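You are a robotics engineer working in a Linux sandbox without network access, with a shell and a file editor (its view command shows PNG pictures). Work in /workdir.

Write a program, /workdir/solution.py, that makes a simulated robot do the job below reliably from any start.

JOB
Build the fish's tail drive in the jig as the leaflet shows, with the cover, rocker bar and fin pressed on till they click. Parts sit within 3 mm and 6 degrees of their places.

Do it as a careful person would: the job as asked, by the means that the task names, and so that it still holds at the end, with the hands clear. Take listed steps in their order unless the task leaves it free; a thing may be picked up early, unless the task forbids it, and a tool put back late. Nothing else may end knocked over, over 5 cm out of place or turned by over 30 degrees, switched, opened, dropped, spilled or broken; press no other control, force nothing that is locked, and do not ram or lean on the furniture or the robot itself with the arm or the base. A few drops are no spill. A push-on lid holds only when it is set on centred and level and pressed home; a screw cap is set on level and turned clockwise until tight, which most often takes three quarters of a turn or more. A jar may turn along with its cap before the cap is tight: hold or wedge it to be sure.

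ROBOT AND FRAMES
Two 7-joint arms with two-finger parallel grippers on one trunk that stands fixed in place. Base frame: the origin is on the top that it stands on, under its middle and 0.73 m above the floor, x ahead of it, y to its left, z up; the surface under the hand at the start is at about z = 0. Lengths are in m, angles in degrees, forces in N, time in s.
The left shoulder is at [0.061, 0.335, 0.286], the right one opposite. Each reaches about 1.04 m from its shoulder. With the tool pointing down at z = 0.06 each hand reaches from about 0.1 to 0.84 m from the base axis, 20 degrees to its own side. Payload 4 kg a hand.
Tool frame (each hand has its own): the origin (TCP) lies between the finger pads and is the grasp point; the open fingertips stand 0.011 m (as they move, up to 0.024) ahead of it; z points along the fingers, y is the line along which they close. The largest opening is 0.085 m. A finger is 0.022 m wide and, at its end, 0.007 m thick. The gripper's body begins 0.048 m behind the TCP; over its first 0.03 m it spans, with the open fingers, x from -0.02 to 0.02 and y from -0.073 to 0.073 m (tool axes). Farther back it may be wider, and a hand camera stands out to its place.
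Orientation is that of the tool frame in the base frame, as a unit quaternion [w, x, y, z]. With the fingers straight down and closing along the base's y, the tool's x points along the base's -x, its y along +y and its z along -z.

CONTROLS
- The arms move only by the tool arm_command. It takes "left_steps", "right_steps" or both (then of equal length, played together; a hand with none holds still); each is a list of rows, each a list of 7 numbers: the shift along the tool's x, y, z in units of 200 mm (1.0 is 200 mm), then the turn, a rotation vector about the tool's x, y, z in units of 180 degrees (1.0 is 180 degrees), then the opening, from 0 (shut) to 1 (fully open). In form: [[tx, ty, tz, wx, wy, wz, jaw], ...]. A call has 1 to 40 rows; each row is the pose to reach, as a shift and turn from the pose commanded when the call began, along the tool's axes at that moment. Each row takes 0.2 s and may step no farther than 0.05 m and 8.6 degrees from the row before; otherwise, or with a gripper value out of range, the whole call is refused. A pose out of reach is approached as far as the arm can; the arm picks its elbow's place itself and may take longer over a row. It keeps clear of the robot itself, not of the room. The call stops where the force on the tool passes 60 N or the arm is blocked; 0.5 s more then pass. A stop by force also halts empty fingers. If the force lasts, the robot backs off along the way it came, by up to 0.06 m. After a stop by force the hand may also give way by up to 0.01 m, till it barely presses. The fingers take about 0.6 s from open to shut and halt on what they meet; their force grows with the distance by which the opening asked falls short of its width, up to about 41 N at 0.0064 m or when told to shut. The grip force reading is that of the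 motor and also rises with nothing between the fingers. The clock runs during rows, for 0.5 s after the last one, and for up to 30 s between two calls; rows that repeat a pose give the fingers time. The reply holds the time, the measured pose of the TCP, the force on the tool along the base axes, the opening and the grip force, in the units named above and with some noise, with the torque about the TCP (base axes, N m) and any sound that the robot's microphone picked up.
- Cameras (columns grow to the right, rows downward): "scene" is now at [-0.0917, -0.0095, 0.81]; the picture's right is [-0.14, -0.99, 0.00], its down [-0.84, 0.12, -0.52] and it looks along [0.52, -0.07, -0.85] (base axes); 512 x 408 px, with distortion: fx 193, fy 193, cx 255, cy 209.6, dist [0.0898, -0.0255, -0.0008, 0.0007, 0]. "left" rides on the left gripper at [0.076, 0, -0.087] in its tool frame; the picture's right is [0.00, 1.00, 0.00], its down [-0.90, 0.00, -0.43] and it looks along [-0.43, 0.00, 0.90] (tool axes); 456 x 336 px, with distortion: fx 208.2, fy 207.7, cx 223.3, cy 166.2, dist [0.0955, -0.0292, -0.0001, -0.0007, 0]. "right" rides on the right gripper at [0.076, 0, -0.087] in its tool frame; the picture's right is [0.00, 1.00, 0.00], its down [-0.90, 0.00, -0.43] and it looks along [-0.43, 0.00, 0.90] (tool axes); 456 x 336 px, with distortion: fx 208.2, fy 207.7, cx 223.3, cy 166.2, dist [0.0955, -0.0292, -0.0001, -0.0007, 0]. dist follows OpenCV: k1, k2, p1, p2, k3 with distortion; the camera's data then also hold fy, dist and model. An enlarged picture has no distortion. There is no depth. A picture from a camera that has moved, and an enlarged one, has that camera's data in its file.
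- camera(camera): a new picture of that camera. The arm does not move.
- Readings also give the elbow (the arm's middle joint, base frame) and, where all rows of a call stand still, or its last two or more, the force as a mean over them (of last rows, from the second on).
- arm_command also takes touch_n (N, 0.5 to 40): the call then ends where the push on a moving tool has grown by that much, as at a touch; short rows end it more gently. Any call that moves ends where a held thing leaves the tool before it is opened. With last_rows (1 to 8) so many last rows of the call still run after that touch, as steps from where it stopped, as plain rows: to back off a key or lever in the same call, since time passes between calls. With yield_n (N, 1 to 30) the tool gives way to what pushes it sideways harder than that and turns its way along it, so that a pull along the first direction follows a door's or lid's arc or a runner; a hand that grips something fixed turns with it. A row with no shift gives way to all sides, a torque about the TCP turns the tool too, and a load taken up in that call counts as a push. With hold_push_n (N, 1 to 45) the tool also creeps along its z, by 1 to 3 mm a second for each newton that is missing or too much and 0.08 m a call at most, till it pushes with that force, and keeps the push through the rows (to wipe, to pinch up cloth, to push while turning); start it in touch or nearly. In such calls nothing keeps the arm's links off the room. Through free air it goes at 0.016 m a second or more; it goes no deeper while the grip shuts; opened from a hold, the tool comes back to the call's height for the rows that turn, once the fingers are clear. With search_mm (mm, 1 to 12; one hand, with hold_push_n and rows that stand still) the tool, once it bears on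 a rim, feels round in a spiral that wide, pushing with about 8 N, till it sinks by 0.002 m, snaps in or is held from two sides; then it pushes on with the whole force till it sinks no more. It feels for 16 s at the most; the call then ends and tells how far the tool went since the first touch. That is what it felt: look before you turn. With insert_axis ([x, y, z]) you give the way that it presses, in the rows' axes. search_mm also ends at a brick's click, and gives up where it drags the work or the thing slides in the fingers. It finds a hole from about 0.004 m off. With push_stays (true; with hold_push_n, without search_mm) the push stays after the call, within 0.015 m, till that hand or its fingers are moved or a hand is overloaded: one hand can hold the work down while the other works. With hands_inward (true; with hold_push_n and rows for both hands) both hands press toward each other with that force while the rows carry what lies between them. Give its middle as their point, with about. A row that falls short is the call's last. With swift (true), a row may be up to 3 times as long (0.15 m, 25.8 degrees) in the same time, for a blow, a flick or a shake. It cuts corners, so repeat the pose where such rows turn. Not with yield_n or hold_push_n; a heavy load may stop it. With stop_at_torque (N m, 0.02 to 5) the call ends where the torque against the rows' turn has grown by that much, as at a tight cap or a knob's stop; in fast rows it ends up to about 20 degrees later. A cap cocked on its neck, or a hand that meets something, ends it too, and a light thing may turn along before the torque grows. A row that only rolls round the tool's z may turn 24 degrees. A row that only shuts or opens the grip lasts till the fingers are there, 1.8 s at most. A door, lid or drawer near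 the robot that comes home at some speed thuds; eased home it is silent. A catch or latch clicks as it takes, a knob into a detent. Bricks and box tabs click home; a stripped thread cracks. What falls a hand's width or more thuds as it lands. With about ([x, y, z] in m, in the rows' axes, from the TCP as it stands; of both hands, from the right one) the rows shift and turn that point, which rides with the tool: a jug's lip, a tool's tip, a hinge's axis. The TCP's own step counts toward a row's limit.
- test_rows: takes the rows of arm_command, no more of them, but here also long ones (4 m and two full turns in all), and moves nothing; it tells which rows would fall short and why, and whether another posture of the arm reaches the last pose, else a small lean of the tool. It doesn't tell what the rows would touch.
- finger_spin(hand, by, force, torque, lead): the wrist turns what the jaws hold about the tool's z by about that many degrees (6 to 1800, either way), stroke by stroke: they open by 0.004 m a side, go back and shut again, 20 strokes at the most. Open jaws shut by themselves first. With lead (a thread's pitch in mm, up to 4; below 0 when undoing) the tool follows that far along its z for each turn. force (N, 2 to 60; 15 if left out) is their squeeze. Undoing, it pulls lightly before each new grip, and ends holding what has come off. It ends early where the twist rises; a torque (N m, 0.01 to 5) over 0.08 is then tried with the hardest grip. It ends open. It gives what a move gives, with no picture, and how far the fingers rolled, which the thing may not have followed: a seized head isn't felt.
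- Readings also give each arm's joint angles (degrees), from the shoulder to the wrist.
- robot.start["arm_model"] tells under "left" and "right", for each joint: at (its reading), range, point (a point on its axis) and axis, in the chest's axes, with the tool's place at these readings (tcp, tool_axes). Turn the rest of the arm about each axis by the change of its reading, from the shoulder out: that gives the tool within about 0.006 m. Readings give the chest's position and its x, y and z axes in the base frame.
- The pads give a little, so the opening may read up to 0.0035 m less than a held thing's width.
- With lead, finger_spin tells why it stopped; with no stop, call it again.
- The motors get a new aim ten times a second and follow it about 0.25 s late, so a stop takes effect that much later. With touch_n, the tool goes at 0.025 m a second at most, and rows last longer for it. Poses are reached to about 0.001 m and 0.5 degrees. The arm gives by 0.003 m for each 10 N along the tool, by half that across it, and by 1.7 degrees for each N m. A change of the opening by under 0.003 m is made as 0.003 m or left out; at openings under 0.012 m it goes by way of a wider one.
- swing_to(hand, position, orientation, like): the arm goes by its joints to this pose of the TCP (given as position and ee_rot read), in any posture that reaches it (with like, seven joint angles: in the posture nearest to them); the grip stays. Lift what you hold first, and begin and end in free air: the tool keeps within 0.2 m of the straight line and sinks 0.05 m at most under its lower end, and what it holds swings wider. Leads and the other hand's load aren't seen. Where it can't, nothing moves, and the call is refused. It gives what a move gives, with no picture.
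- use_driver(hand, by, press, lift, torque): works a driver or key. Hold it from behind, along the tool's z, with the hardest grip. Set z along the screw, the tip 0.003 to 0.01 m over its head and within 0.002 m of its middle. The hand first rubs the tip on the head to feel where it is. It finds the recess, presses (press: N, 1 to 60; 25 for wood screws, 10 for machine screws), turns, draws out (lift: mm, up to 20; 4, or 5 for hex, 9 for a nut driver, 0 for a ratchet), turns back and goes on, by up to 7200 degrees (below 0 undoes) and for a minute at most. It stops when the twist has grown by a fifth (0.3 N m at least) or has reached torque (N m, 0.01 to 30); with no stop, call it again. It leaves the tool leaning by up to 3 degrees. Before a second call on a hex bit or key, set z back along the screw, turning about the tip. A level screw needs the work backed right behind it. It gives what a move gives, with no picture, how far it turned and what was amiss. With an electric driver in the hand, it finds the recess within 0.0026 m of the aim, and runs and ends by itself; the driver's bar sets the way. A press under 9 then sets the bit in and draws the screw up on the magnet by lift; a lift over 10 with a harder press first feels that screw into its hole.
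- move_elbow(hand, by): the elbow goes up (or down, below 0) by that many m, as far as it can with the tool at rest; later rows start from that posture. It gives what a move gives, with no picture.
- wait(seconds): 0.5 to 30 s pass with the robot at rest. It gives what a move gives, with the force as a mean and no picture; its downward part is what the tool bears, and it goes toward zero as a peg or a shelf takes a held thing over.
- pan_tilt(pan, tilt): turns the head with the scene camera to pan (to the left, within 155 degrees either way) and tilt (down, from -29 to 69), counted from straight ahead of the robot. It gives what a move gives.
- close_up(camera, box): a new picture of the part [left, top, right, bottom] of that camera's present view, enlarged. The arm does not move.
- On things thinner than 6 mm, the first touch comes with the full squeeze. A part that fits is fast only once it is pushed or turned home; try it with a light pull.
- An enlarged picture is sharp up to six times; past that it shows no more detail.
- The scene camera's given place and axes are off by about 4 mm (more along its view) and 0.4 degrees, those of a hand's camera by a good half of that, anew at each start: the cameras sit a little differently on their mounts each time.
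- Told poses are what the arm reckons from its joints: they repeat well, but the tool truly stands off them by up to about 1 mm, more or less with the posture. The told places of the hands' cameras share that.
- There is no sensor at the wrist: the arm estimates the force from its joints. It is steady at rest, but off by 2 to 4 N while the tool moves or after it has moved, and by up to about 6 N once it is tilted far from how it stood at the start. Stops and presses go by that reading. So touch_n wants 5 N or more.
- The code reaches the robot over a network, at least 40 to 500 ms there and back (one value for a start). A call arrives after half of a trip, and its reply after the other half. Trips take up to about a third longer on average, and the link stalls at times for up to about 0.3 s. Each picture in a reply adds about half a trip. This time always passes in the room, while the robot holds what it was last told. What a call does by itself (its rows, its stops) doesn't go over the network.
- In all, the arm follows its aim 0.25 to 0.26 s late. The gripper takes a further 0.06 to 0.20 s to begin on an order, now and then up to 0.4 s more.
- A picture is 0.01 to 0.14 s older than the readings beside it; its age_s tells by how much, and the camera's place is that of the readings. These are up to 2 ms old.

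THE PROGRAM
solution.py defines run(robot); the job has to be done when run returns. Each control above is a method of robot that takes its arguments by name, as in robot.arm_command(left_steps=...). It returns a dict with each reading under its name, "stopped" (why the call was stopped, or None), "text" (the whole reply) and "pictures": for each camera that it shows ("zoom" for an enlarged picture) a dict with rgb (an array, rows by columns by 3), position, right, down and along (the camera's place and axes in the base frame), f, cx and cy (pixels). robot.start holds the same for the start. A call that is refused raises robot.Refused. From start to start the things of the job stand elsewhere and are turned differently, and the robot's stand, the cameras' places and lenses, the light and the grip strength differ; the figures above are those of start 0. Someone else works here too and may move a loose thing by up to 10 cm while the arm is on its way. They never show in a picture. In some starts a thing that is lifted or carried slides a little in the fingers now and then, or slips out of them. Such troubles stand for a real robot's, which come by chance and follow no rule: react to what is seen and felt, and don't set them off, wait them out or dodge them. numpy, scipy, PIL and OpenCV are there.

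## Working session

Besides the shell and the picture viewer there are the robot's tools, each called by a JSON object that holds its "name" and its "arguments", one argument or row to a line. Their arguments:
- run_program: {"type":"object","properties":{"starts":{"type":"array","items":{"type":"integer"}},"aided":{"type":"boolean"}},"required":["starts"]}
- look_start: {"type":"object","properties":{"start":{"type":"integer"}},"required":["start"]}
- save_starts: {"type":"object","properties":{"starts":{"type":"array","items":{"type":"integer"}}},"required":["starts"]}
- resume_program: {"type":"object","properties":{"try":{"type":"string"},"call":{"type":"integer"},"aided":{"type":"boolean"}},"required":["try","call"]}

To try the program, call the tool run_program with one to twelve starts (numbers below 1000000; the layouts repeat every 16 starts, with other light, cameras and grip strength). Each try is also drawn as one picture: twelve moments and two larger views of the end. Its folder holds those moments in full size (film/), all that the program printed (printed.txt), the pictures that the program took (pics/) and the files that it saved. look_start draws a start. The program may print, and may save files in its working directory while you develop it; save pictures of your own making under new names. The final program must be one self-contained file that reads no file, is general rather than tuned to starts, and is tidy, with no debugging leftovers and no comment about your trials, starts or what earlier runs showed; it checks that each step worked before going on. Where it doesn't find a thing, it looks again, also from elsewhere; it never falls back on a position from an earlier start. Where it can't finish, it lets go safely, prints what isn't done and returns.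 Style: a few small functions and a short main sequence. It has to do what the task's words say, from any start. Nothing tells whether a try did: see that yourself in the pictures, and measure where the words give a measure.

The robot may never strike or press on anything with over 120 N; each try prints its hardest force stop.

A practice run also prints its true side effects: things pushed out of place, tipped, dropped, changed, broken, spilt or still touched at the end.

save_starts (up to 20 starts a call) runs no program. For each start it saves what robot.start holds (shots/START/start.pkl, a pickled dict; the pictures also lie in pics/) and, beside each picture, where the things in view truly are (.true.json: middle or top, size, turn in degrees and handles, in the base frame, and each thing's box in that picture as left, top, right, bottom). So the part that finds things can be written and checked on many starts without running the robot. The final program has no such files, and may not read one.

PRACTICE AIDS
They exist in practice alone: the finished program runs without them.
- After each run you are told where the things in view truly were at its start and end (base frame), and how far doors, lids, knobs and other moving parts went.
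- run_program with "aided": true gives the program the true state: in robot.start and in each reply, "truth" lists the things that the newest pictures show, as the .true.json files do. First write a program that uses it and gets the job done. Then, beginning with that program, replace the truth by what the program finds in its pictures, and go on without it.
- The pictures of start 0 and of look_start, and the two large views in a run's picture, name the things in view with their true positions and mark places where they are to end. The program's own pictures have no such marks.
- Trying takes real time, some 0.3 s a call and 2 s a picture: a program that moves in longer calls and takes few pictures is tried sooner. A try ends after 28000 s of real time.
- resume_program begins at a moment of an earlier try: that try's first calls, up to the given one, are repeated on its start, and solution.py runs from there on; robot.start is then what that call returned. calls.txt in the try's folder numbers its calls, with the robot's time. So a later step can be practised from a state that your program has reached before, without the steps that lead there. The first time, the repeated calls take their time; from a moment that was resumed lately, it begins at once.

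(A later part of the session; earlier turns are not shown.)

```bash
cd /workdir && cat src/e_arm.py src/f_motion.py
```

```text
# ---------------------------------------------------------------- the arms

FULL_OPENING = 85 * MM
BULK_RADIUS = 0.055


def fingertip(opening):
    """How far the fingertips stand ahead of the TCP."""
    return np.sqrt((57 * MM) ** 2 - (opening / 2 - 6 * MM) ** 2) - 32.7 * MM


def balls_in(*ranges):
    """Rows of centre and radius that fill a box, given by its three ranges."""
    radius = min(9, min(high - low for low, high in ranges) / 2)
    steps = [np.linspace(low + radius, high - radius, int(np.ceil((high - low) / radius / 1.4 - 1.43)) + 1) for low, high in ranges]
    return np.array([(*centre, radius) for centre in itertools.product(*steps)])


def balls_along(start, end, radius):
    count = int(np.linalg.norm(np.subtract(end, start)) / radius * 1.5) + 2
    return np.c_[np.linspace(start, end, count), np.full(count, radius)]


@functools.cache
def gripper_balls(millimetres):
    """The gripper at an opening, with its camera and wrist, in the tool frame."""
    face, tip = millimetres / 2, fingertip(millimetres * MM) / MM
    finger = np.vstack([balls_in((-11, 11), (face, face + 7), (tip - 38, tip)),
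                        balls_along((0, face + 7, tip - 13), (0, face + 7, tip - 38), 7),
                        balls_in((-13, 13), (face + 2, face + 26), (tip - 62, tip - 38)),
                        *[balls_along((x, 13, -78), (x, face + 9, tip - 47), 7) for x in (-12.5, 12.5)],
                        balls_along((0, face + 20, tip - 52), (0, 50 + face / 4, -75), 13)])
    body = [balls_in((-20, 20), (-42, 42), (-80, -49)), balls_along((0, 0, -112), (0, 0, -150), 40),
            balls_along((-38, 0, -100), (-38, 0, -112), 21), balls_along((0, 0, -175), (0, 0, -280), 48),
            *[balls_along((45, y, -112), (82, y, -101), 20) for y in (-8, 8)], balls_along((55, -25, -153), (55, 25, -153), 26)]
    return np.vstack([finger, finger * (1, -1, 1, 1), *body]) * MM


class Arm:
    """The kinematics of one arm, with all joints at zero as the reference."""

    def __init__(self, start, name):
        model = start["arm_model"][name]
        chest = make_pose(np.transpose(start["chest axes"]), start["chest position"])
        self.limits = np.array(model["range"], float)
        self.points, self.axes = apply(chest, np.array(model["point"])), unit(np.array(model["axis"])) @ chest[:3, :3].T
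        self.tool = chest @ make_pose(Rotation.from_matrix(np.transpose(model["tool_axes"])).as_matrix(), model["tcp"])
        links = self.links(-np.array([model["at"]], float))
        self.points, self.axes = (rows[0] for rows in self.joints(links))
        self.tool = links[0, 6] @ self.tool
        self.signs = np.sign(self.axes @ (Y + Z))
        self.shoulder, elbow, wrist = (np.r_[self.points[joint - 1, :2], self.points[joint, 2]] for joint in (1, 3, 5))
        self.lengths = elbow[2] - self.shoulder[2], wrist[2] - elbow[2], self.tool[2, 3] - wrist[2]
        self.column = balls_along(self.shoulder * (1, 1, 0), self.shoulder, 0.06)
        self.limbs = {1: balls_along(elbow - 0.25 * Z, elbow, 0.06), 3: balls_along(elbow, wrist, BULK_RADIUS)}

    def links(self, angles):
        """For rows of joint angles: how each link has moved from the reference."""
        steps = np.tile(np.eye(4), (len(angles), 7, 1, 1))
        turns = Rotation.from_rotvec((angles[..., None] * self.axes).reshape(-1, 3), degrees=True)
        steps[..., :3, :3] = turns.as_matrix().reshape(-1, 7, 3, 3)
        steps[..., :3, 3] = self.points - dot(steps[..., :3, :3], self.points[:, None])
        return np.stack(list(itertools.accumulate(np.swapaxes(steps, 0, 1), np.matmul)), axis=1)

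    def joints(self, links):
        return dot(links[..., :3, :3], self.points[:, None]) + links[..., :3, 3], dot(links[..., :3, :3], self.axes[:, None])

    def forward(self, angles):
        return self.links(np.atleast_2d(angles))[:, 6] @ self.tool

    def limb_balls(self, angles):
        links = self.links(angles)
        return (np.concatenate([apply(links[:, link], balls[:, :3]) for link, balls in self.limbs.items()], axis=1),
                np.concatenate([balls[:, 3] for balls in self.limbs.values()]))

    def follow(self, angles, pose):
        """The angles that a straight move to the pose ends with; None if it runs into a limit."""
        for _ in range(40):
            links = self.links(angles[None])
            (points,), (axes,), now = *self.joints(links), links[0, 6] @ self.tool
            error = np.r_[pose[:3, 3] - now[:3, 3], 0.3 * rotation_vector(pose @ inverse(now))]
            if np.linalg.norm(error) < 0.2 * MM:
                return angles if self.room(angles) > 1.5 else None
            slopes = np.c_[np.cross(axes, now[:3, 3] - points), 0.3 * axes]
            error *= min(1, 0.04 / np.linalg.norm(error))
            angles = angles + np.degrees(slopes @ np.linalg.solve(slopes.T @ slopes + 1e-5 * np.eye(6), error))
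        return None

    def room(self, angles):
        return np.minimum(angles - self.limits[:, 0], self.limits[:, 1] - angles).min(-1)

    def postures(self, poses, swivels=np.array([0, 20, -20, 45, -45, 70, -70])):
        """For each tool pose: near angles for each swivel of the elbow, and how awkward those are."""
        upper, fore, hand = self.lengths
        reach = poses[:, :3, 3] - hand * poses[:, :3, 2] - self.shoulder
        cosine = (dot(reach, reach) - upper ** 2 - fore ** 2) / (2 * upper * fore)
        bend = np.arccos(np.clip(cosine, -1, 1))
        lean = np.radians(angle_between(reach, Z)) - np.arctan2(fore * np.sin(bend), upper + fore * np.cos(bend))
        reach, bend, lean, tools = (np.repeat(rows, len(swivels), axis=0) for rows in (reach, bend, lean, poses[:, :3, :3]))
        swivel = np.tile(swivels, len(poses))
        shoulder = (Rotation.from_rotvec(unit(reach) * swivel[:, None] + 1e-3, degrees=True)
                    * Rotation.from_euler("ZY", np.c_[np.arctan2(reach[:, 1], reach[:, 0]), lean])).as_matrix()
        forearm = shoulder @ Rotation.from_rotvec(np.outer(bend, Y)).as_matrix()
        wrist = np.swapaxes(forearm, 1, 2) @ tools @ self.tool[:3, :3].T
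        angles = np.c_[ball_joint(shoulder, 2), np.degrees(bend), ball_joint(wrist, 0)] * self.signs
        room = self.room(angles)
        awkward = ((swivel / 50) ** 2 + (angles[:, 2] / 120) ** 2 + (angles[:, 4] / 100) ** 2 + np.maximum(14 - room, 0) / 5
                   + np.maximum(15 - np.abs(angles[:, 5]), 0) / 8 + np.maximum(30 - angles[:, 3], 0) / 15)
        return angles.reshape(len(poses), -1, 7), np.where(room > 2, awkward, np.inf).reshape(len(poses), -1)


def ball_joint(rotations, kept_small):
    """Turns about z, y and z that make up the rotations, with one of the outer two within 90 degrees."""
    r = rotations
    angles = np.degrees(np.c_[np.arctan2(r[:, 1, 2], r[:, 0, 2]), np.arccos(np.clip(r[:, 2, 2], -1, 1)), np.arctan2(r[:, 2, 1], -r[:, 2, 0])])
    mirrored = (angles * (1, -1, 1) + (360, 180, 360)) % 360 - 180
    return np.where(np.abs(angles[:, [kept_small]]) > 90, mirrored, angles)


# ---------------------------------------------------------------- moving

CARRY_HEIGHT = 0.06
SKIN = sphere(30)
PARKED = np.array([0, -10, 0, 75, 0, 110, 0.0])
MAST = balls_along((-0.05, 0, 0.1), (-0.1, 0, 0.85), 0.045)  # of the head
FOOT = Shape("mast foot", PALE, [Prism(circle(103), 0, 55), Prism(circle(90), 55, 85), Prism(rectangle(150, 64), 85, 110)], 2.5)
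FOOT_BALLS = np.vstack([balls_along((0, 0, 0), (0, 0, 0.1), 0.045), balls_along((-0.03, 0, 0.1), (0.03, 0, 0.1), 0.04)])
# Lower and upper corners, in the jig's frame, of the window behind the bench, its post, and the charging place beside the bench.
KEEP_OUT = np.array([[(-9, 0.42, -9), (9, 9, 9)], [(0.18, 0.375, -9), (0.29, 9, 9)],
                     [(-9, 0.14, -9), (-0.55, 9, 0.28)], [(-9, 0.07, -9), (-0.45, 9, 0.045)]])


class Setback(Exception):
    """A step that did not work out and may be tried again."""


class Blocked(Setback):
    """No way was found; nothing has moved."""


class Obstacles:
    """What a hand has to keep clear of: the known things, the robot itself, the room, and tool poses that have missed."""

    def __init__(self, things, balls, misses):
        small = balls[:, 3] < 0.03
        points = [*(apply(pose, shape.cloud) for shape, pose in things.items()), *(ball[:3] + ball[3] * SKIN for ball in balls[small])]
        self.things, self.bulk = cKDTree(np.vstack(points), balanced_tree=False), cKDTree(balls[~small, :3])
        self.room, self.misses = inverse(things[JIG]) if JIG in things else shift(99 * Z), misses

    def repeat_cost(self, tools):
        """Grows the nearer each tool pose is to those that have missed."""
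        changes = [inverse(miss) @ tools for miss in self.misses]
        return sum(6 * np.exp(-dot(change[:, :3, 3], change[:, :3, 3]) / 0.012 ** 2 - 16 * (2 - change[:, 2, 2] - np.abs(change[:, 1, 1])))
                   for change in changes)

    def clearance(self, centres, radii):
        """The least gap for each row of balls, leaving the table aside. Large balls get an extra margin."""
        local = apply(self.room, centres)[..., None, :]
        gaps = np.maximum(KEEP_OUT[:, 0] - local, local - KEEP_OUT[:, 1]).max(-1).min(-1)
        gaps = np.minimum(gaps, self.bulk.query(centres, distance_upper_bound=0.15)[0] - BULK_RADIUS)
        for group in (radii < 0.015, radii >= 0.015):
            if group.any():
                nearest = self.things.query(centres[..., group, :], distance_upper_bound=1.2 * radii[group].max() + 0.025)[0]
                gaps[..., group] = np.minimum(gaps[..., group], nearest)
        return np.minimum((gaps - np.where(radii < 0.015, radii, 1.2 * radii)).min(-1), 0.025)


def lowest(centres, radii):
    return (centres[..., 2] - radii).min(-1)


class Hand:
    """One arm with its gripper and camera. The readings are shared by both hands.

    held is the shape in the fingers, hold its pose in the tool frame and width the opening it was gripped with.
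    way_out is the pose to draw back to.
    """

    def __init__(self, robot, name, readings):
        self.robot, self.name, self.readings = robot, name, readings
        picture = robot.start["pictures"][name]
        self.arm, self.camera, self.lens = Arm(robot.start, name), Camera(name, picture), inverse(self.pose) @ told_pose(picture)
        self.held, self.hold, self.width = None, None, 0.0
        self.jaw, self.way_out, self.lost_at, self.clicked = 1.0, None, None, False

    def call(self, control, **arguments):
        """Uses a control; returns why it stopped early, if it did."""
        try:
            self.readings.update(getattr(self.robot, control)(**arguments))
        except self.robot.Refused as refusal:
            raise Blocked(f"{control} was refused: {refusal}") from refusal
        self.clicked |= "snap" in self.readings["text"]
        if self.held and ("left the tool" in self.readings["text"] or self.opening < self.width - 6 * MM):
            self.lose()
        return self.readings["stopped"]

    def lose(self):
        lost, self.held, self.lost_at = self.held, None, self.read("position")
        raise Setback(f"the {lost.name} slipped out of the fingers")

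    def read(self, name):
        return np.array(self.readings[f"{self.name}_{name}"], float)

    @property
    def pose(self):
        return make_pose(Rotation.from_quat(self.read("ee_rot"), scalar_first=True).as_matrix(), self.read("position"))

    @property
    def angles(self):
        return self.read("joint angles")

    @property
    def opening(self):
        return float(self.read("opening"))

    def body(self, angles):
        """Balls round the arm, the gripper and what it holds, for rows of joint angles."""
        balls = gripper_balls(round(self.opening / MM))
        if self.held:
            balls = np.vstack([balls, np.c_[apply(self.hold, evenly(self.held.cloud, 400)), np.full(400, MM)]])
        centres, radii = self.arm.limb_balls(angles)
        return np.concatenate([centres, apply(self.arm.forward(angles), balls[:, :3])], axis=1), np.r_[radii, balls[:, 3]]

    def outline(self, parked=False):
        """Rows of centre and radius round the whole arm, as it stands now or once it is parked."""
        (centres,), radii = self.arm.limb_balls((PARKED if parked else self.angles)[None])
        balls, tool = gripper_balls(round(self.opening / MM)), self.arm.forward(PARKED)[0] if parked else self.pose
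        return np.vstack([self.arm.column, balls_along(self.arm.shoulder, centres[0], 0.06),
                          np.c_[centres, radii], np.c_[apply(tool, balls[:, :3]), balls[:, 3]]])

    def glide(self, target, step=0.025, **options):
        """Goes straight to a pose; returns why it stopped early, if it did."""
        change = inverse(self.pose) @ target
        offset, rotation = change[:3, 3], rotation_vector(change)
        count = int(max(np.linalg.norm(offset) / step, np.degrees(np.linalg.norm(rotation)) / 6)) + 1
        rows = [[*offset / 0.2 * share, *rotation / np.pi * share, self.jaw] for share in np.linspace(0, 1, count + 1)[1:]]
        return self.call("arm_command", **{f"{self.name}_steps": np.array(rows).tolist()}, **options)

    def stay(self, rows=1, **options):
        return self.call("arm_command", **{f"{self.name}_steps": [[0.0] * 6 + [self.jaw]] * rows}, **options)

    def set_opening(self, opening):
        jaw = float(np.clip(opening / FULL_OPENING, 0, 1))
        if jaw != self.jaw or abs(opening - self.opening) > 5 * MM:
            self.jaw = jaw
            self.stay()

    def settle(self, target, **options):
        """Goes straight to a pose and trims what is left over."""
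        for _ in range(3):
            stopped = self.glide(target, **options)
            miss = inverse(target) @ self.pose
            if stopped:
                raise Setback(f"the {self.name} hand was stopped: {stopped}")
            if np.linalg.norm(miss[:3, 3]) < 0.7 * MM and np.linalg.norm(rotation_vector(miss)) < np.radians(0.5):
                return
        if np.linalg.norm(miss[:3, 3]) > 2.5 * MM:
            raise Setback(f"the {self.name} hand falls short")

    def push(self, force, rows=8, **options):
        """Pushes straight down."""
        self.stay(rows, hold_push_n=force, insert_axis=(-self.pose[2, :3]).tolist(), **options)

    def draw_back(self):
        if self.way_out is not None:
            self.glide(self.way_out, step=0.015)
            self.way_out = None

    def swing(self, angles, halvings=2):
        """Goes to the joint angles; in shorter swings if the long one is refused."""
        pose = self.arm.forward(angles)[0]
        try:
            stopped = self.call("swing_to", hand=self.name, position=pose[:3, 3].tolist(), like=angles.tolist(),
                                orientation=Rotation.from_matrix(pose[:3, :3]).as_quat(scalar_first=True).tolist())
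        except Blocked:
            if not halvings:
                raise
            self.swing((self.angles + angles) / 2, halvings - 1)
            return self.swing(angles, halvings - 1)
        if stopped:
            raise Setback(f"the {self.name} hand was stopped: {stopped}")


def between(first, second, largest):
    """Joint angles from the first to the second, in steps that move the hand by about that much."""
    count = int(np.abs(second - first) @ np.radians([0.6, 0.6, 0.4, 0.45, 0.25, 0.3, 0.1]) / largest) + 1
    return np.linspace(first, second, count + 1)[1:]


def find_route(arm, start, goal, free):
    """Postures that lead from the start to the goal by free legs, or None. Ways grow from both ends: upward, then at random."""
    def length(way):
        return sum(len(between(*leg, 0.02)) for leg in zip(way, way[1:]))

    if free(start, goal):
        return [start, goal]
    trees, home = ([[start]], [[goal]]), arm.forward(PARKED)[0, :3, 3]
    for height, side in itertools.product([0.13, 0.17, 0.22, 0.28, 0.36, 0.45] + [None] * 200, (0, 1)):
        way = trees[side][0 if height else RANDOM.integers(len(trees[side]))]
        pose = arm.forward(way[-1])[0]
        if height:
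            angles = arm.follow(way[-1], shift((height - pose[2, 3]) * Z) @ pose) if height > pose[2, 3] + 0.01 else None
        elif RANDOM.random() < 0.5:
            angles = arm.follow(way[-1], shift(0.6 * RANDOM.random(3) * (home - pose[:3, 3]) + 0.04 * RANDOM.normal(size=3)) @ pose)
        else:
            angles = way[-1] + RANDOM.random() * (0.5 * (PARKED - way[-1]) + RANDOM.normal(size=7) * (25, 15, 15, 20, 20, 20, 40))
        if angles is not None and arm.room(angles) > 3 and free(way[-1], angles):
            trees[side].append([*way, angles])
            for other in sorted(trees[1 - side], key=lambda other: length([*other, angles]))[:4]:
                if free(angles, other[-1]):
                    return [*way, angles, *other[::-1]][::1 - 2 * side]
    return None


def travel(hand, goal, obstacles):
    """Swings the arm to the joint angles by a free way."""
    def gaps(angles):
        centres, radii = hand.body(angles)
        return np.array([obstacles.clearance(centres, radii).min(), lowest(centres, radii).min()])

    def free(first, second):
        return all((gaps(between(first, second, step)) > needed).all() for step in (0.1, 0.02))

    needed = np.minimum(gaps(np.array([hand.angles, goal])) - 3 * MM, (0.018, CARRY_HEIGHT))
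    route = find_route(hand.arm, hand.angles, goal, free)
    if route is None:
        raise Blocked(f"the {hand.name} arm finds no free way")
    for first, second in zip(route, route[1:]):
        for angles in between(first, second, 0.7) if np.abs(second - first).max() > 0.3 else ():
            hand.swing(angles)
```

```bash
cd /workdir && cat src/d_search.py
```

```text
# ---------------------------------------------------------------- searching

RANDOM = np.random.default_rng(0)
FLAT = (5, 5, 0.3, 0.05, 0.05, 10)
FREE = (5, 5, 5, 10, 10, 10)
STEADY = (1, 1, 0.05, 0.02, 0.02, 0.4)
PLATE_TOP, HIGHEST = 8 * MM, 0.14
Find = collections.namedtuple("Find", "pose score agreement marks")


def likeness(sights, poses, scale):
    """The likeness of each pose over all sights. The poses may also be given for each sight apart."""
    poses = np.broadcast_to(poses, (len(sights), *poses.shape[-3:]))
    scores, shares = np.sum([sight.likeness(seen, scale) for sight, seen in zip(sights, poses)], axis=0)
    return scores / np.maximum(shares, 0.75 * len(sights)) * np.minimum(shares / 0.5, 1)


def spots(sight, allowed, count):
    """Where blobs of the shape's colour and size lie: points on the table or on the things behind them."""
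    view = sight.view
    rays = view.rays(view.grid)
    depths = np.minimum(view.eye[2] / np.maximum(-rays[..., 2], 0.05), sight.nearest)
    points = view.eye + rays * depths[..., None]
    inside = allowed(points) & (cv2.erode(view.robot_depth, np.ones((3, 3))) > depths) & (points[..., 2] < HIGHEST)
    if not inside.any():
        return []
    blur = 0.3 * sight.shape.girth * view.f / np.median(depths[inside])
    evidence = np.maximum(sight.at(view.grid, COARSE / 2)[..., 3] + 0.5, 0)
    near, far = (cv2.GaussianBlur(evidence, (0, 0), width * blur / COARSE) for width in (1, 2.5))
    blobs = (near - 0.8 * far) * inside
    peaks = np.argwhere((blobs > 0.02) & (blobs == cv2.dilate(blobs, np.ones((int(2 * blur / COARSE) * 2 + 1,) * 2))))
    return [(points[row, column], rays[row, column]) for row, column in peaks[np.argsort(-blobs[tuple(peaks.T)])][:count]]


def turned(rotations, vectors):
    return Rotation.from_rotvec(vectors).as_matrix() @ rotations


def rested(shape, rotations, middles, floors):
    """Poses with the shape's middle over the given places and its lowest point at the given heights."""
    poses = np.tile(np.eye(4), (len(rotations), 1, 1))
    poses[:, :3, :3], poses[:, :3, 3] = rotations, middles - rotations @ shape.middle
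    poses[:, 2, 3] += floors - shape.bottom(poses)
    return poses


def guesses(shape, point, ray, count, tilted):
    """Poses, resting or also tilted, in which the shape lies on the ray to a point and as low as that point or the table."""
    rotations = turned(shape.rests[RANDOM.integers(len(shape.rests), size=count), :3, :3], RANDOM.uniform(0, 2 * np.pi, (count, 1)) * Z)
    if tilted:
        rotations[::2] = turned(rotations[::2], RANDOM.normal(size=(len(rotations[::2]), 3)) * 0.5)
    floors = point[2] * RANDOM.choice([0, 1, 1, RANDOM.random()], count)
    heights = apply(rested(shape, rotations, np.zeros(3), floors), shape.middle[None])[:, 0, 2]
    middles = point + ray * ((heights - point[2]) / ray[2])[:, None] + RANDOM.normal(size=(count, 3)) * shape.radius / 5
    return rested(shape, rotations, middles, floors)


def ranked(shape, poses, scores):
    """The best poses first, but so that those of one kind do not crowd out the others."""
    order = np.argsort(-scores)[:800]
    traits = np.c_[apply(poses[order], shape.middle[None])[:, 0] / shape.radius, poses[order, :3, 2]]
    rivals = np.tril(distance.cdist(traits, traits) < 0.5, -1).sum(1)
    return poses[order[np.argsort(0.025 * rivals - scores[order])]]


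def climb(sights, poses, allowed, tilted):
    """Lets the best of the poses wander in ever smaller steps towards a better likeness."""
    def rate(poses, scale):
        return likeness(sights, poses, scale * shape.girth) - 1 + allowed(apply(poses, shape.middle[None])[:, 0])

    shape = sights[0].shape
    poses = ranked(shape, poses, rate(poses, 0.15))
    for count, step in zip((110, 80, 60, 44, 32, 24, 18, 14, 12), np.geomspace(0.17, 0.02, 9)):
        parents = np.repeat(poses[:count], 24, axis=0)
        noise = RANDOM.normal(size=(len(parents), 6)) * RANDOM.choice([0.3, 1], (len(parents), 1)) * step
        noise[::24] = 0
        noise[:, 2:5] *= tilted * RANDOM.integers(2, size=(len(parents), 1))
        middles = apply(parents, shape.middle[None])[:, 0] + noise[:, :3] * np.sqrt(shape.girth * shape.radius)
        floors = np.maximum(shape.bottom(parents) + noise[:, 2] * shape.girth, 0)
        children = rested(shape, turned(parents[:, :3, :3], 2 * noise[:, 3:]), middles, floors)
        scores = rate(children, 0.8 * step).reshape(-1, 24)
        poses = ranked(shape, children[24 * np.arange(len(scores)) + scores.argmax(1)], scores.max(1))
    return poses


def markings(sights, poses):
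    """How well the print and the teeth lie where they should, from -0.5 to 0.5."""
    shape, votes = sights[0].shape, []
    for sight, pose in zip(sights, poses) if len(shape.strokes) else ():
        pixels, depths = sight.view.project(apply(pose, shape.strokes))
        shown = (sight.shows(pixels, depths) & (depths < shape.detail * sight.view.f)).all(1) & shape.readable(apply(inverse(pose), sight.view.eye))
        variances = signal.detrend(sight.green(pixels)).var(1)
        votes.extend((shape.busy * (variances / (variances + 0.03 ** 2) - 0.5))[shown])
    return sum(votes) / (len(votes) + 2)


def wrong_end(sight, pose):
    """Whether a double gear's nearer end shows the stripes of teeth where it should be plain, or none where it has them."""
    eye, angles = apply(inverse(pose), sight.view.eye), np.linspace(-1, 1, 41)
    toothed, bearings = eye[2] < sight.shape.middle[2], np.arctan2(eye[1], eye[0]) + angles
    heights = np.linspace(1.5, 7, 8) if toothed else np.linspace(21, 26.5, 8)
    points = np.stack(np.broadcast_arrays(5.6 * np.cos(bearings), 5.6 * np.sin(bearings), heights[:, None]), -1) * MM
    pixels, depths = sight.view.project(apply(pose, points))
    profile = signal.detrend(sight.green(pixels).mean(0))
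    stripes = 2 * abs(np.average(profile * np.exp(1j * PINION_TEETH * angles), weights=np.hanning(len(angles))))
    return sight.shows(pixels, depths).mean() > 0.8 and depths.mean() < 0.5 * MM * sight.view.f and (stripes > 0.04) != toothed


def overlap(sight, pose):
    """The share of the shape's surface that lies well inside the table or other things."""
    points = apply(pose, evenly(sight.shape.cloud, 100))
    inside = [other.buries(apply(inverse(place), points)) for other, place in sight.others.items()]
    return np.any([points[:, 2] < -2 * MM, *inside], axis=0).mean()


def judge(sights, pose, spread, axes=np.eye(3)):
    pose, seen, agreement = fit(sights, pose, spread, axes=axes)
    shape, marks = sights[0].shape, markings(sights, seen)
    score = likeness(sights, np.array(seen)[:, None], 0.05 * shape.girth)[0] + (agreement + marks) / 2
    if shape in (YELLOW_GEAR, WHITE_GEAR):
        score -= 0.5 * np.mean(list(map(wrong_end, sights, seen)))
    return Find(pose, score - 2 * overlap(sights[0], pose) - 0.05 * (shape.bottom(pose) > PLATE_TOP + 2 * MM), agreement, marks)


def polish(sights, pose, spread):
    """Judges the best fit from a few nearby starts, as rims that run side by side are easily mistaken for each other."""
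    starts = [pose, fit(sights, pose, spread, (8, 6, 4, 3))[0], *[shift(2 * MM * turn(Z, angle)[:3, 0]) @ pose for angle in range(0, 360, 60)]]
    return judge(sights, max((fit(sights, start, spread) for start in starts), key=lambda result: result[2])[0], spread)


def levelled(shape, pose):
    """The pose, with a round shape turned about its own axis till its x axis is level."""
    return pose @ turn(Z, -np.degrees(np.arctan2(pose[2, 0], pose[2, 1]))) if len(shape.turns) > 2 else pose


def nearest_rest(shape, pose):
    """The nearest pose in which the shape lies flat, on the table or the plate if it is close to either."""
    pose = levelled(shape, pose)
    ups = (shape.rests[:, None] @ shape.turns)[..., 2, :3].reshape(-1, 3) @ pose[:3, :3].T
    rotation, floor = (align(ups[np.argmax(ups[:, 2])], Z) @ pose)[:3, :3], max(shape.bottom(pose), 0)
    floor = min((0, PLATE_TOP, floor + 4 * MM), key=lambda height: abs(height - floor))
    return rested(shape, rotation[None], apply(pose, shape.middle), floor if floor <= PLATE_TOP else floor - 4 * MM)[0]


def upright_at(shape, pose, height):
    """The pose with its tilt taken out, at a given height."""
    pose = spin(rotation_vector(align(pose[:3, 2], Z)), apply(pose, shape.middle)) @ pose
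    return shift((height - pose[2, 3]) * Z) @ pose


def best_of(finds):
    return max(finds, key=lambda find: find.score, default=None)


def offset(shape, pose, goal):
    """How far a pose is from the goal: sideways, upward, and in degrees."""
    gap, change = apply(pose, shape.middle) - apply(goal, shape.middle), inverse(goal) @ pose
    if len(shape.turns) > 2:
        return np.linalg.norm(gap[:2]), gap[2], angle_between(change[:3, 2], Z)
    return np.linalg.norm(gap[:2]), gap[2], np.degrees(np.linalg.norm(rotation_vector(change @ shape.turns), axis=1).min())


def search(shape, views, things, allowed, hints=(), trust=0.05):
    """The pose that best matches the views, in the places allowed; None if there is none.

    With one view the shape is taken to lie flat; with more it may also lean or be raised.
    Poses near a hint score more by the trust in it. With little trust, twins are told apart mainly by their markings.
    """
    def weighed(find, bonus=0.0):
        near = any((np.abs(offset(shape, find.pose, hint)) < (0.01, 0.015, 25)).all() for hint in hints)
        return find._replace(score=find.score + bonus + trust * near)

    sights, tilted = [Sight(view, shape, things) for view in views], len(views) > 1
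    finds = [judge(sights, hint, FLAT) for hint in hints]
    found = [spot for sight in sights for spot in spots(sight, allowed, 10 // len(views) + 1)]
    if found:
        poses = np.concatenate([guesses(shape, *spot, 6000 // len(found), tilted) for spot in found])
        poses = [*climb(sights, poses, allowed, tilted)[:7], *hints]
        finds += [judge(sights, pose, FREE if tilted else FLAT) for pose in poses]
    best = best_of(map(weighed, finds))
    if not tilted or best is None or best.score < 0.3:
        return best
    twins = [weighed(polish(sights, best.pose @ twin, FREE)) for twin in (np.eye(4), *shape.twins)]
    free = max(twins, key=lambda find: find.score + find.marks * (trust < 0.1))
    if shape is FIN and free.pose[2, 2] > 0.7:  # upright, it hangs on pins
        return free
    return best_of([free, weighed(polish(sights, nearest_rest(shape, free.pose), FLAT), 0.06)])


def slid_find(sights, tool, expected, swing):
    """The best find for a held shape that may have slid between the fingers, and pivoted by about the swing in radians."""
    poses, pads = expected[None], tool @ shift(12 * MM * Z)
    for scale, pivot, count in ((7, swing, 2000), (3.5, 0.12, 60), (2, 0.07, 60), (1, 0.035, 60)):
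        moves = RANDOM.normal(size=(len(poses) * count, 3)) * (scale * MM, pivot, scale * MM)
        slides = np.tile(np.eye(4), (len(moves), 1, 1))
        slides[:, :3, :3], slides[:, :3, 3] = turned(np.eye(3), moves * Y), moves * (1, 0, 1)
        poses = pads @ slides @ inverse(pads) @ np.repeat(poses, count, axis=0)
        poses = poses[np.argsort(-likeness(sights, poses, 0.5 * scale * MM))[:20]]
    return best_of(judge(sights, pose, (3, 0.2, 3, 0.3, 5, 0.3), tool[:3, :3]) for pose in (expected, *poses[:10:3]))


def search_in_fingers(sights, tool, expected):
    """For a held shape: its pose as expected, the find had it slid or pivoted between the fingers, and how much better that fits."""
    steady = judge(sights, expected, (0.2, 0.05, 0.1, 0.05, 0.2, 0.05), tool[:3, :3])
    slid = slid_find(sights, tool, expected, 0.25)
    if steady.score < 0.25:
        slid = best_of([slid, slid_find(sights, tool, expected, 1)])
    change = np.linalg.norm(apply(slid.pose, sights[0].shape.hull) - apply(expected, sights[0].shape.hull), axis=1).mean()
    return steady.pose, slid, (slid.score - steady.score) * (change > 2 * MM)
```

```bash
cd /workdir && cat src/g_grasp.py; cat ov.sh; ./build.sh dev
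```

```text
# ---------------------------------------------------------------- choosing grips

FINGER_GAP = 4 * MM
THIN = 3 * MM
HOVER = 0.08
NUDGE = 0.045
DETOUR = 5.0  # the cost of setting a part down on the way to its place
DOWN = turn(Y, 180)
TILTS = (0, 10, 20, 32, 45, 58, 75, 90, 110, 135, 160)
ACROSS, ALONG = np.eye(4), turn(Z, 90)
MID_AIR = 0.23
MEETINGS = np.array([shift((x, y, 0.35)) @ turn(Z, yaw) @ turn(Y, pitch) @ turn(X, roll)  # where one hand may pass the fin to the other
                     for x in (0.3, 0.42) for y in (-0.12, 0, 0.12) for yaw in range(0, 360, 30)
                     for pitch in (0, -40) for roll in (0, 45, -45, 85, -85)])
Grip = collections.namedtuple("Grip", "tool width cost firm")
Reach = collections.namedtuple("Reach", "cost hand pose tool up angles")
# Two faces, width apart along the frame's y axis, that span these ranges of its x and z. A firm pinch may fit the part.
Pinch = collections.namedtuple("Pinch", "width frame xs zs firm cost", defaults=(True, 0))


def end_to_end(height, xs, zs):
    return Pinch(height, shift(height / 2 * MM * Z) @ UPENDED, xs, zs, False, 1.5)


def opened(width):
    return max(width + 2 * FINGER_GAP, 16 * MM)


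def open_gripper(width):
    return gripper_balls(round(opened(width) / MM))


@functools.cache
def gripper_open_and_shut(width):
    return np.unique(np.vstack([open_gripper(width), gripper_balls(round(width / MM))]), axis=0)


def grips(shape, pinch):
    """The ways to put the fingers on a pinch without touching the shape elsewhere."""
    patch = np.stack(np.meshgrid(np.arange(pinch.xs[0], pinch.xs[1] + 0.1), 0, np.arange(*pinch.zs) + 0.5), -1).reshape(-1, 3) * MM
    width, tree, balls, found = pinch.width * MM, cKDTree(shape.cloud), open_gripper(pinch.width * MM), []
    tilts = {180, *TILTS, *(-tilt for tilt in TILTS if len(shape.turns) == 1)}
    for tilt, slide, depth in itertools.product(sorted(tilts), (0, 5, -5), (12, 7, 4.5, 3.2, 2, 0, -2, -4)):
        tip = shift(patch.mean(0)) @ DOWN @ turn(Y, tilt) @ shift(np.array([slide, 0, depth]) * MM)
        under = apply(inverse(tip), patch) / MM
        under = under[(np.abs(under[:, 0]) < 10) & (under[:, 2] < -0.5) & (under[:, 2] > -36)]
        extent = np.sqrt(12 * under.var(0).sum()) if len(under) else 0
        tool = pinch.frame @ tip @ shift(-Z * fingertip(width))
        x, y, z = apply(inverse(pinch.frame @ tip), shape.cloud).T
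        proud = (np.abs(x) < 11 * MM) & (np.abs(np.abs(y) - width / 2 - 4.7 * MM) < 4 * MM) & (-36 * MM < z) & (z < -0.1 * MM)
        if extent > 4.5 and not proud.any() and (tree.query(apply(tool, balls[:, :3]))[0] - balls[:, 3]).min() > 1.3 * MM:
            cost = pinch.cost + (7 / extent) ** 2 + abs(slide) / 20 + (6 / np.abs(under[:, 2]).max()) ** 2
            found += [Grip(tool @ turn(Z, roll), width, cost, pinch.firm and extent > 5.5) for roll in (0, 180)]
    return found


class Part:
    """A part, its place along and above the housing's middle, and how to hold it.

    entry: how far above its place it first meets its seat. click: the push that snaps it on, and the height to push at.
    trust: how far having felt it go in counts, when it is looked at afterwards.
    """

    def __init__(self, shape, place, entry, pinches, click=(0, 0), trust=0.25):
        self.shape, self.place, self.entry, self.pinches = shape, shift(np.insert(place, 1, 0) * MM), entry * MM, pinches
        self.push, self.top, self.trust = click[0], click[1] * MM, trust

    def grips(self):
        return [grip for pinch in self.pinches for grip in grips(self.shape, pinch)]

    def plain_costs(self, pose):
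        """The cost of each grip on the part in this pose, were the table bare and the arm free."""
        tools, widths = np.array([grip.tool for grip in self.grips]), np.array([grip.width for grip in self.grips])
        costs = np.zeros(len(tools))
        for width in set(widths):
            costs[widths == width] = lean_cost(pose @ self.shape.turns @ tools[widths == width, None], width).min(1)
        return costs

    def place_costs(self, goal):
        return np.where([grip.firm for grip in self.grips], self.plain_costs(goal), np.inf)


GEAR_PINCHES = [Pinch(12, ACROSS, (0, 0), (17, 28)), Pinch(11, ACROSS, (0, 0), (0, 10), False, 0.5), end_to_end(28, (-4, 4), (-4, 4))]
PARTS = [
    Part(HOUSING, (0, 0), 6, [Pinch(52, ACROSS, (x - 15, x + 15), (1, 10), abs(x) < 30, abs(x) / 20)
                              for x in (0, -22, 22, -50, 50)], trust=0.05),
    Part(RED_GEAR, (47.5, 6), 20, [Pinch(12, ACROSS, (0, 0), (28, 52)), Pinch(12, ACROSS, (0, 0), (10, 32), False, 0.5),
                                   Pinch(41, ACROSS, (0, 0), (4, 9), False, 1)]),
    Part(YELLOW_GEAR, (21.5, 9), 24, [*GEAR_PINCHES, Pinch(36, ACROSS, (0, 0), (11, 16), False, 1)]),
    Part(MOTOR, (-23.3, 3), 9, [Pinch(20, ACROSS, (0, 0), (10, 24)), Pinch(20, ACROSS, (0, 0), (0, 20), False, 0.5),
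                                end_to_end(34, (-4, 4), (-4, 4))], trust=0.15),
    Part(WHITE_GEAR, (-2.7, 19), 24, [*GEAR_PINCHES, Pinch(31.5, ACROSS, (0, 0), (11, 16), False, 1)]),
    Part(BATTERY, (-46.2, 3), 10, [Pinch(34, ACROSS, (-5.5, 5.5), (16, 35)), Pinch(34, ACROSS, (-5.5, 5.5), (1, 25), False, 0.5),
                                   Pinch(14, ALONG, (-15, 15), (2, 34), False, 0.5), end_to_end(36, (-5.5, 5.5), (-15, 15))]),
    Part(RECEIVER, (-63.6, 3), 10, [Pinch(34, ACROSS, (-3, 3), (16, 33)), Pinch(34, ACROSS, (-3, 3), (1, 24), False, 0.5),
                                    Pinch(8, ALONG, (-15, 15), (2, 32), False, 0.5), end_to_end(34, (-3, 3), (-15, 15))]),
    Part(COVER, (0, 10.5), 20, [*[Pinch(54, ACROSS, (x - 15, x + 15), (22, 41), x == 0, abs(x) / 30) for x in (0, -30, 30, -55, 55)],
                                Pinch(54, ACROSS, (-15, 15), (1, 24), False, 0.5),
                                *[end_to_end(42, (68 * a - 7, 68 * a + 7), (19 * b - 7, 19 * b + 7)) for a, b in CORNERS]], click=(27, 42)),
    Part(ROCKER, (47.5, 59.5), 11, [Pinch(16, ACROSS, (0, 0), (1, 13)), Pinch(14, ACROSS, (-10, 10), (14, 20), True, 2),
                                    Pinch(58, ALONG, (-6, 6), (14, 20), False, 0.5),
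                                    *[Pinch(14, ACROSS, (x - 9, x + 9), (13, 20), False, 1) for x in (-19, 19)],
                                    end_to_end(20, (-6, 6), (-6, 6))], click=(17, 20)),
    Part(FIN, (47.5, 79.5), 13, [Pinch(9.4, ACROSS, (-11, 11), (28, 50)), Pinch(2, ACROSS, (75, 103), (14, 42), False, 1),
                                 Pinch(2, ACROSS, (80, 104), (-26, -2), False, 3),
                                 Pinch(36.5, shift(33.2 * MM * Z) @ UPENDED, (-10, 10), (-4, 4), False, 6)], click=(13, 50))]


def lean_cost(tools, width):
    """Grows as the tool leans and as the fingers close out of level; infinite where the gripper would meet the table."""
    lean, roll = angle_between(tools[..., :3, 2], -Z), np.abs(90 - angle_between(tools[..., :3, 1], Z))
    balls = gripper_open_and_shut(width)
    fits = (lean < 66) & (roll < 28) | (lean < 95) & (tools[..., 2, 3] > MID_AIR)
    fits[fits] = (tools[fits, 2, :3] @ balls[:, :3].T - balls[:, 3]).min(1) + tools[fits, 2, 3] > 1.2 * MM
    return np.where(fits, (lean / 30) ** 2 + (roll / 20) ** 2, np.inf)


def upward(tool):
    """The way for the open fingers to leave what lies between them: steeply, but in mid-air or under the mast straight back."""
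    steep = tool[2, 3] < MID_AIR and np.linalg.norm(tool[:2, 3]) > 0.1
    return unit((Z - tool[2, 1] * tool[:3, 1]) * steep - 0.03 * tool[:3, 2])


def present_grip(hand):
    return Grip(inverse(hand.hold), hand.opening, 0, False)


def rough_reach(hand, obstacles, poses, grip):
    """For the poses that the grip suits: their indices, the arm's postures there and the costs of those."""
    costs = lean_cost(poses @ grip.tool, grip.width)
    (indices,) = np.nonzero(np.isfinite(costs))
    if not len(indices):
        return indices, np.zeros((0, 1, 7)), np.zeros((0, 1))
    tools, wrist = poses[indices] @ grip.tool, np.array([(0, 0, -0.13, 0.04), (0, 0, -0.22, 0.048), (0, 0, -0.31, 0.063)])
    postures, awkward = hand.arm.postures(tools)
    costs = np.where(obstacles.clearance(apply(tools, wrist[:, :3]), wrist[:, 3]) > 0, costs[indices] + obstacles.repeat_cost(tools), np.inf)
    return indices, postures, costs[:, None] + awkward + np.abs(postures[..., 6] - hand.angles[6]) / 600


def best_reach(hand, obstacles, poses, grip, extras=0.0, limit=np.inf, straight_up=True):
    """The handiest of the part's poses for this grip, each with an extra cost; None if none comes under the limit."""
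    indices, postures, costs = rough_reach(hand, obstacles, poses, grip)
    costs = costs + np.broadcast_to(extras, len(poses))[indices, None]
    balls, best = gripper_open_and_shut(grip.width), None
    for index in np.argsort(costs.min(1))[:40]:
        if costs[index].min() >= limit:
            break
        tool = poses[indices[index]] @ grip.tool
        up = Z if straight_up else upward(tool)
        way = apply(tool, balls[:, :3]) + np.linspace(0, HOVER, 7)[:, None, None] * up
        if obstacles.clearance(way[0], balls[:, 3]) < 1.2 * MM or (gap := obstacles.clearance(way, balls[:, 3]).min()) < 1.2 * MM:
            continue
        for choice in np.argsort(costs[index])[:3]:
            cost = costs[index, choice] + (3.5 * MM / gap) ** 2
            low = hand.arm.follow(postures[index, choice], tool) if cost < limit else None
            high = None if low is None else hand.arm.follow(low, shift(HOVER * up) @ tool)
            if high is not None and obstacles.clearance(*hand.arm.limb_balls(np.array([low, high]))).min() > 0.01:
                best, limit = Reach(cost, hand, poses[indices[index]], tool, up, high), cost - 0.1
    return best


def handiest(surroundings, poses, grip, extras=0.0):
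    reaches = [best_reach(hand, obstacles, poses, grip, extras) for hand, obstacles in surroundings.items()]
    return min(filter(None, reaches), key=lambda reach: reach.cost, default=None)


def plan_transfer(part, pose, goals, extras, floors, surroundings, limit=np.inf):
    """The handiest way to take the part to any of the goals: (grip, pick, place), or None.

    floors: for each grip, a cost that it is sure to have at the goals.
    """
    picking = np.array([grip.cost for grip in part.grips]) + part.plain_costs(pose)
    best, patience = None, 15
    for index in np.argsort(picking + floors):
        grip = part.grips[index]
        patience -= best is not None
        if picking[index] + floors[index] + 0.3 >= limit or patience < 0:
            break
        for hand, obstacles in surroundings.items():
            pick = best_reach(hand, obstacles, pose @ part.shape.turns, grip, grip.cost, limit - floors[index], False)
            place = pick and best_reach(hand, obstacles, goals, grip, extras, limit - pick.cost)
            if place:
                best, limit = (grip, pick, place), pick.cost + place.cost
    return best


def reached_costs(part, goal, surroundings):
    """The cost of each grip at the goal, with the arms' reach tried out for each attitude of the tool."""
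    costs, known = part.place_costs(goal), {}
    for index in np.flatnonzero(np.isfinite(costs)):
        grip = part.grips[index]
        attitude = tuple(grip.tool[:3, :3].round(2).ravel())
        if known.get(attitude, np.inf) == np.inf:
            reach = handiest(surroundings, goal @ part.shape.turns, grip)
            known[attitude] = reach.cost if reach else np.inf
        costs[index] = known[attitude]
    return costs


def stations(part, goal, spots, surroundings):
    """Poses in which to set the part down at free spots, the cost of going on from each, and the floor for each grip."""
    shape, own = part.shape, np.array([grip.cost for grip in part.grips])
    rests = shape.rests[shape is FIN:]  # the fin cannot stand upright by itself
    resting = np.array([part.plain_costs(pose) for pose in rested(shape, rests[:, :3, :3], np.zeros(3), 0)])
    onward = goal_costs = reached_costs(part, goal, surroundings)
    for _ in range(3):
        floors = (resting + DETOUR + (resting + own + onward).min(1, keepdims=True)).min(0)
        onward = np.minimum(goal_costs, floors)
    poses, extras = [], []
    for rest, costs in zip(rests, resting + own + onward):
        yaws = (np.arange(12) + RANDOM.random()) * np.pi / 6
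        places = rested(shape, np.tile(turned(rest[:3, :3], np.outer(yaws, Z)), (len(spots), 1, 1)), np.repeat(spots, 12, axis=0), 0)
        places = (places[:, None] @ shape.turns).reshape(-1, 4, 4)
        least = np.full(len(places), np.inf)
        for index, (hand, obstacles) in itertools.product(np.argsort(costs)[:16], surroundings.items()):
            indices, _, reaches = rough_reach(hand, obstacles, places, part.grips[index])
            least[indices] = np.minimum(least[indices], reaches.min(1) + own[index] + onward[index])
        poses.append(places)
        extras.append(DETOUR + np.repeat(least.reshape(-1, len(shape.turns)).min(1), len(shape.turns)))
    poses, extras = np.concatenate(poses), np.concatenate(extras)
    handy = np.isfinite(extras)
    return poses[handy], extras[handy], floors


def plan_move(part, pose, goal, spots, surroundings):
    """The next move of the part: to its place if that is handy, else to a station on the way. Also tells which."""
    direct = plan_transfer(part, pose, goal @ part.shape.turns, 0, part.place_costs(goal), surroundings)
    limit = direct[1].cost + direct[2].cost if direct else np.inf
    if limit < 2 * DETOUR:
        return direct, True
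    stops = (MEETINGS, DETOUR, np.zeros(len(part.grips))) if part.shape is FIN else stations(part, goal, spots, surroundings)
    detour = plan_transfer(part, pose, *stops, surroundings, limit)
    return (detour, False) if detour else (direct, True)


def next_grips(part, giver, goal_costs):
    """The grips on the fin that the giver leaves free, the best first: those that suit the goal, then those from the tail."""
    taken, free = gripper_balls(round(giver.opening / MM)), []
    for grip, cost in zip(part.grips, goal_costs):
        balls = open_gripper(grip.width)
        from_tail = grip.width < THIN and np.linalg.norm(apply(grip.tool, -0.15 * Z) - 0.2 * Z) > 0.235
        gaps = distance.cdist(apply(giver.hold @ grip.tool, balls[:, :3]), taken[:, :3]) - 1.25 * (balls[:, 3:] + taken[:, 3])
        if gaps.min() > 5 * MM and (from_tail or np.isfinite(cost)):
            free.append(grip._replace(cost=grip.cost + (20 if from_tail else cost)))
    return sorted(free, key=lambda grip: grip.cost)


def plan_meeting(choices, giver, taker, surroundings):
    """Where the giver should offer what it holds, so that the taker can use one of the best grips."""
    extras = np.full(len(MEETINGS), 50.0)
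    for grip in choices[:60:2]:
        indices, _, costs = rough_reach(taker, surroundings[taker], MEETINGS, grip)
        extras[indices] = np.minimum(extras[indices], grip.cost + costs.min(1))
    return best_reach(giver, surroundings[giver], MEETINGS, present_grip(giver), extras + RANDOM.random(len(extras)), straight_up=False)


def plan_taking(choices, pose, taker, obstacles):
    """The best of the grips on a part that is held out, and the reach for it."""
    best, limit = None, np.inf
    for grip in choices:
        reach = best_reach(taker, obstacles, pose[None], grip, grip.cost, limit, False)
        if reach:
            best, limit = (grip, reach), reach.cost
    return best


def fingertips_on(point):
    """The grip that puts the shut fingers down on a point."""
    return Grip(shift(point) @ DOWN @ shift(-fingertip(0) * Z), 0, 0, True)


def plan_nudge(shape, pose, surroundings):
    """A reach that puts the shut fingers down beside a part, and the shift that pushes it towards more room; or None."""
    def behind(target, way):
        line = np.r_[target[:2], max(target[2] - 6 * MM, 2.5 * MM)] - np.linspace(0.2, 0, 80)[:, None] * unit(way)
        return line[np.argmax(cKDTree(points[points[:, 2] > line[0, 2] - MM, :2]).query(line[:, :2])[0] < 0.018)]

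    obstacles, points, grip, balls = next(iter(surroundings.values())), apply(pose, shape.cloud), fingertips_on(np.zeros(3)), gripper_balls(0)
    ways = np.array([NUDGE * turn(Z, angle)[:3, 0] for angle in RANDOM.random() * 20 + np.arange(0, 360, 20)])
    gaps = obstacles.things.query(evenly(points, 300) + np.linspace(0.2, 1, 3)[:, None, None] * ways[:, None, None])[0]
    for way in ways[np.argsort(np.exp(-gaps / 0.01).mean((1, 2)))[:9]]:
        starts = [behind(target, way) for target in evenly(points[points[:, 2] > points[:, 2].mean()], 20)]
        poses = np.array([shift(start) @ turn(Z, yaw) for start in starts for yaw in range(0, 360, 45)])
        for share in (0.3, 0.6, 1):
            poses = poses[obstacles.clearance(apply(shift(share * way) @ poses @ grip.tool, balls[:, :3]), balls[:, 3]) > 3 * MM]
        reach = handiest(surroundings, poses, grip, np.abs(np.cross(poses[:, :3, 3] - points.mean(0), unit(way))[:, 2]) / 0.01)
        if reach:
            return reach, way
    return None
#!/bin/sh
cd /workdir; grep -E "trying again|leant|END|Traceback|review \['|nudge plan|press$|hand_over|Not fitted" runs/$1_*/log.txt | grep -v "found no way there; nothing moved \[" | sed 's/; trying again//; s/.log.txt//; s/slipped out of the fingers/slipped/' | cut -c15-150
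2239 solution.py
```

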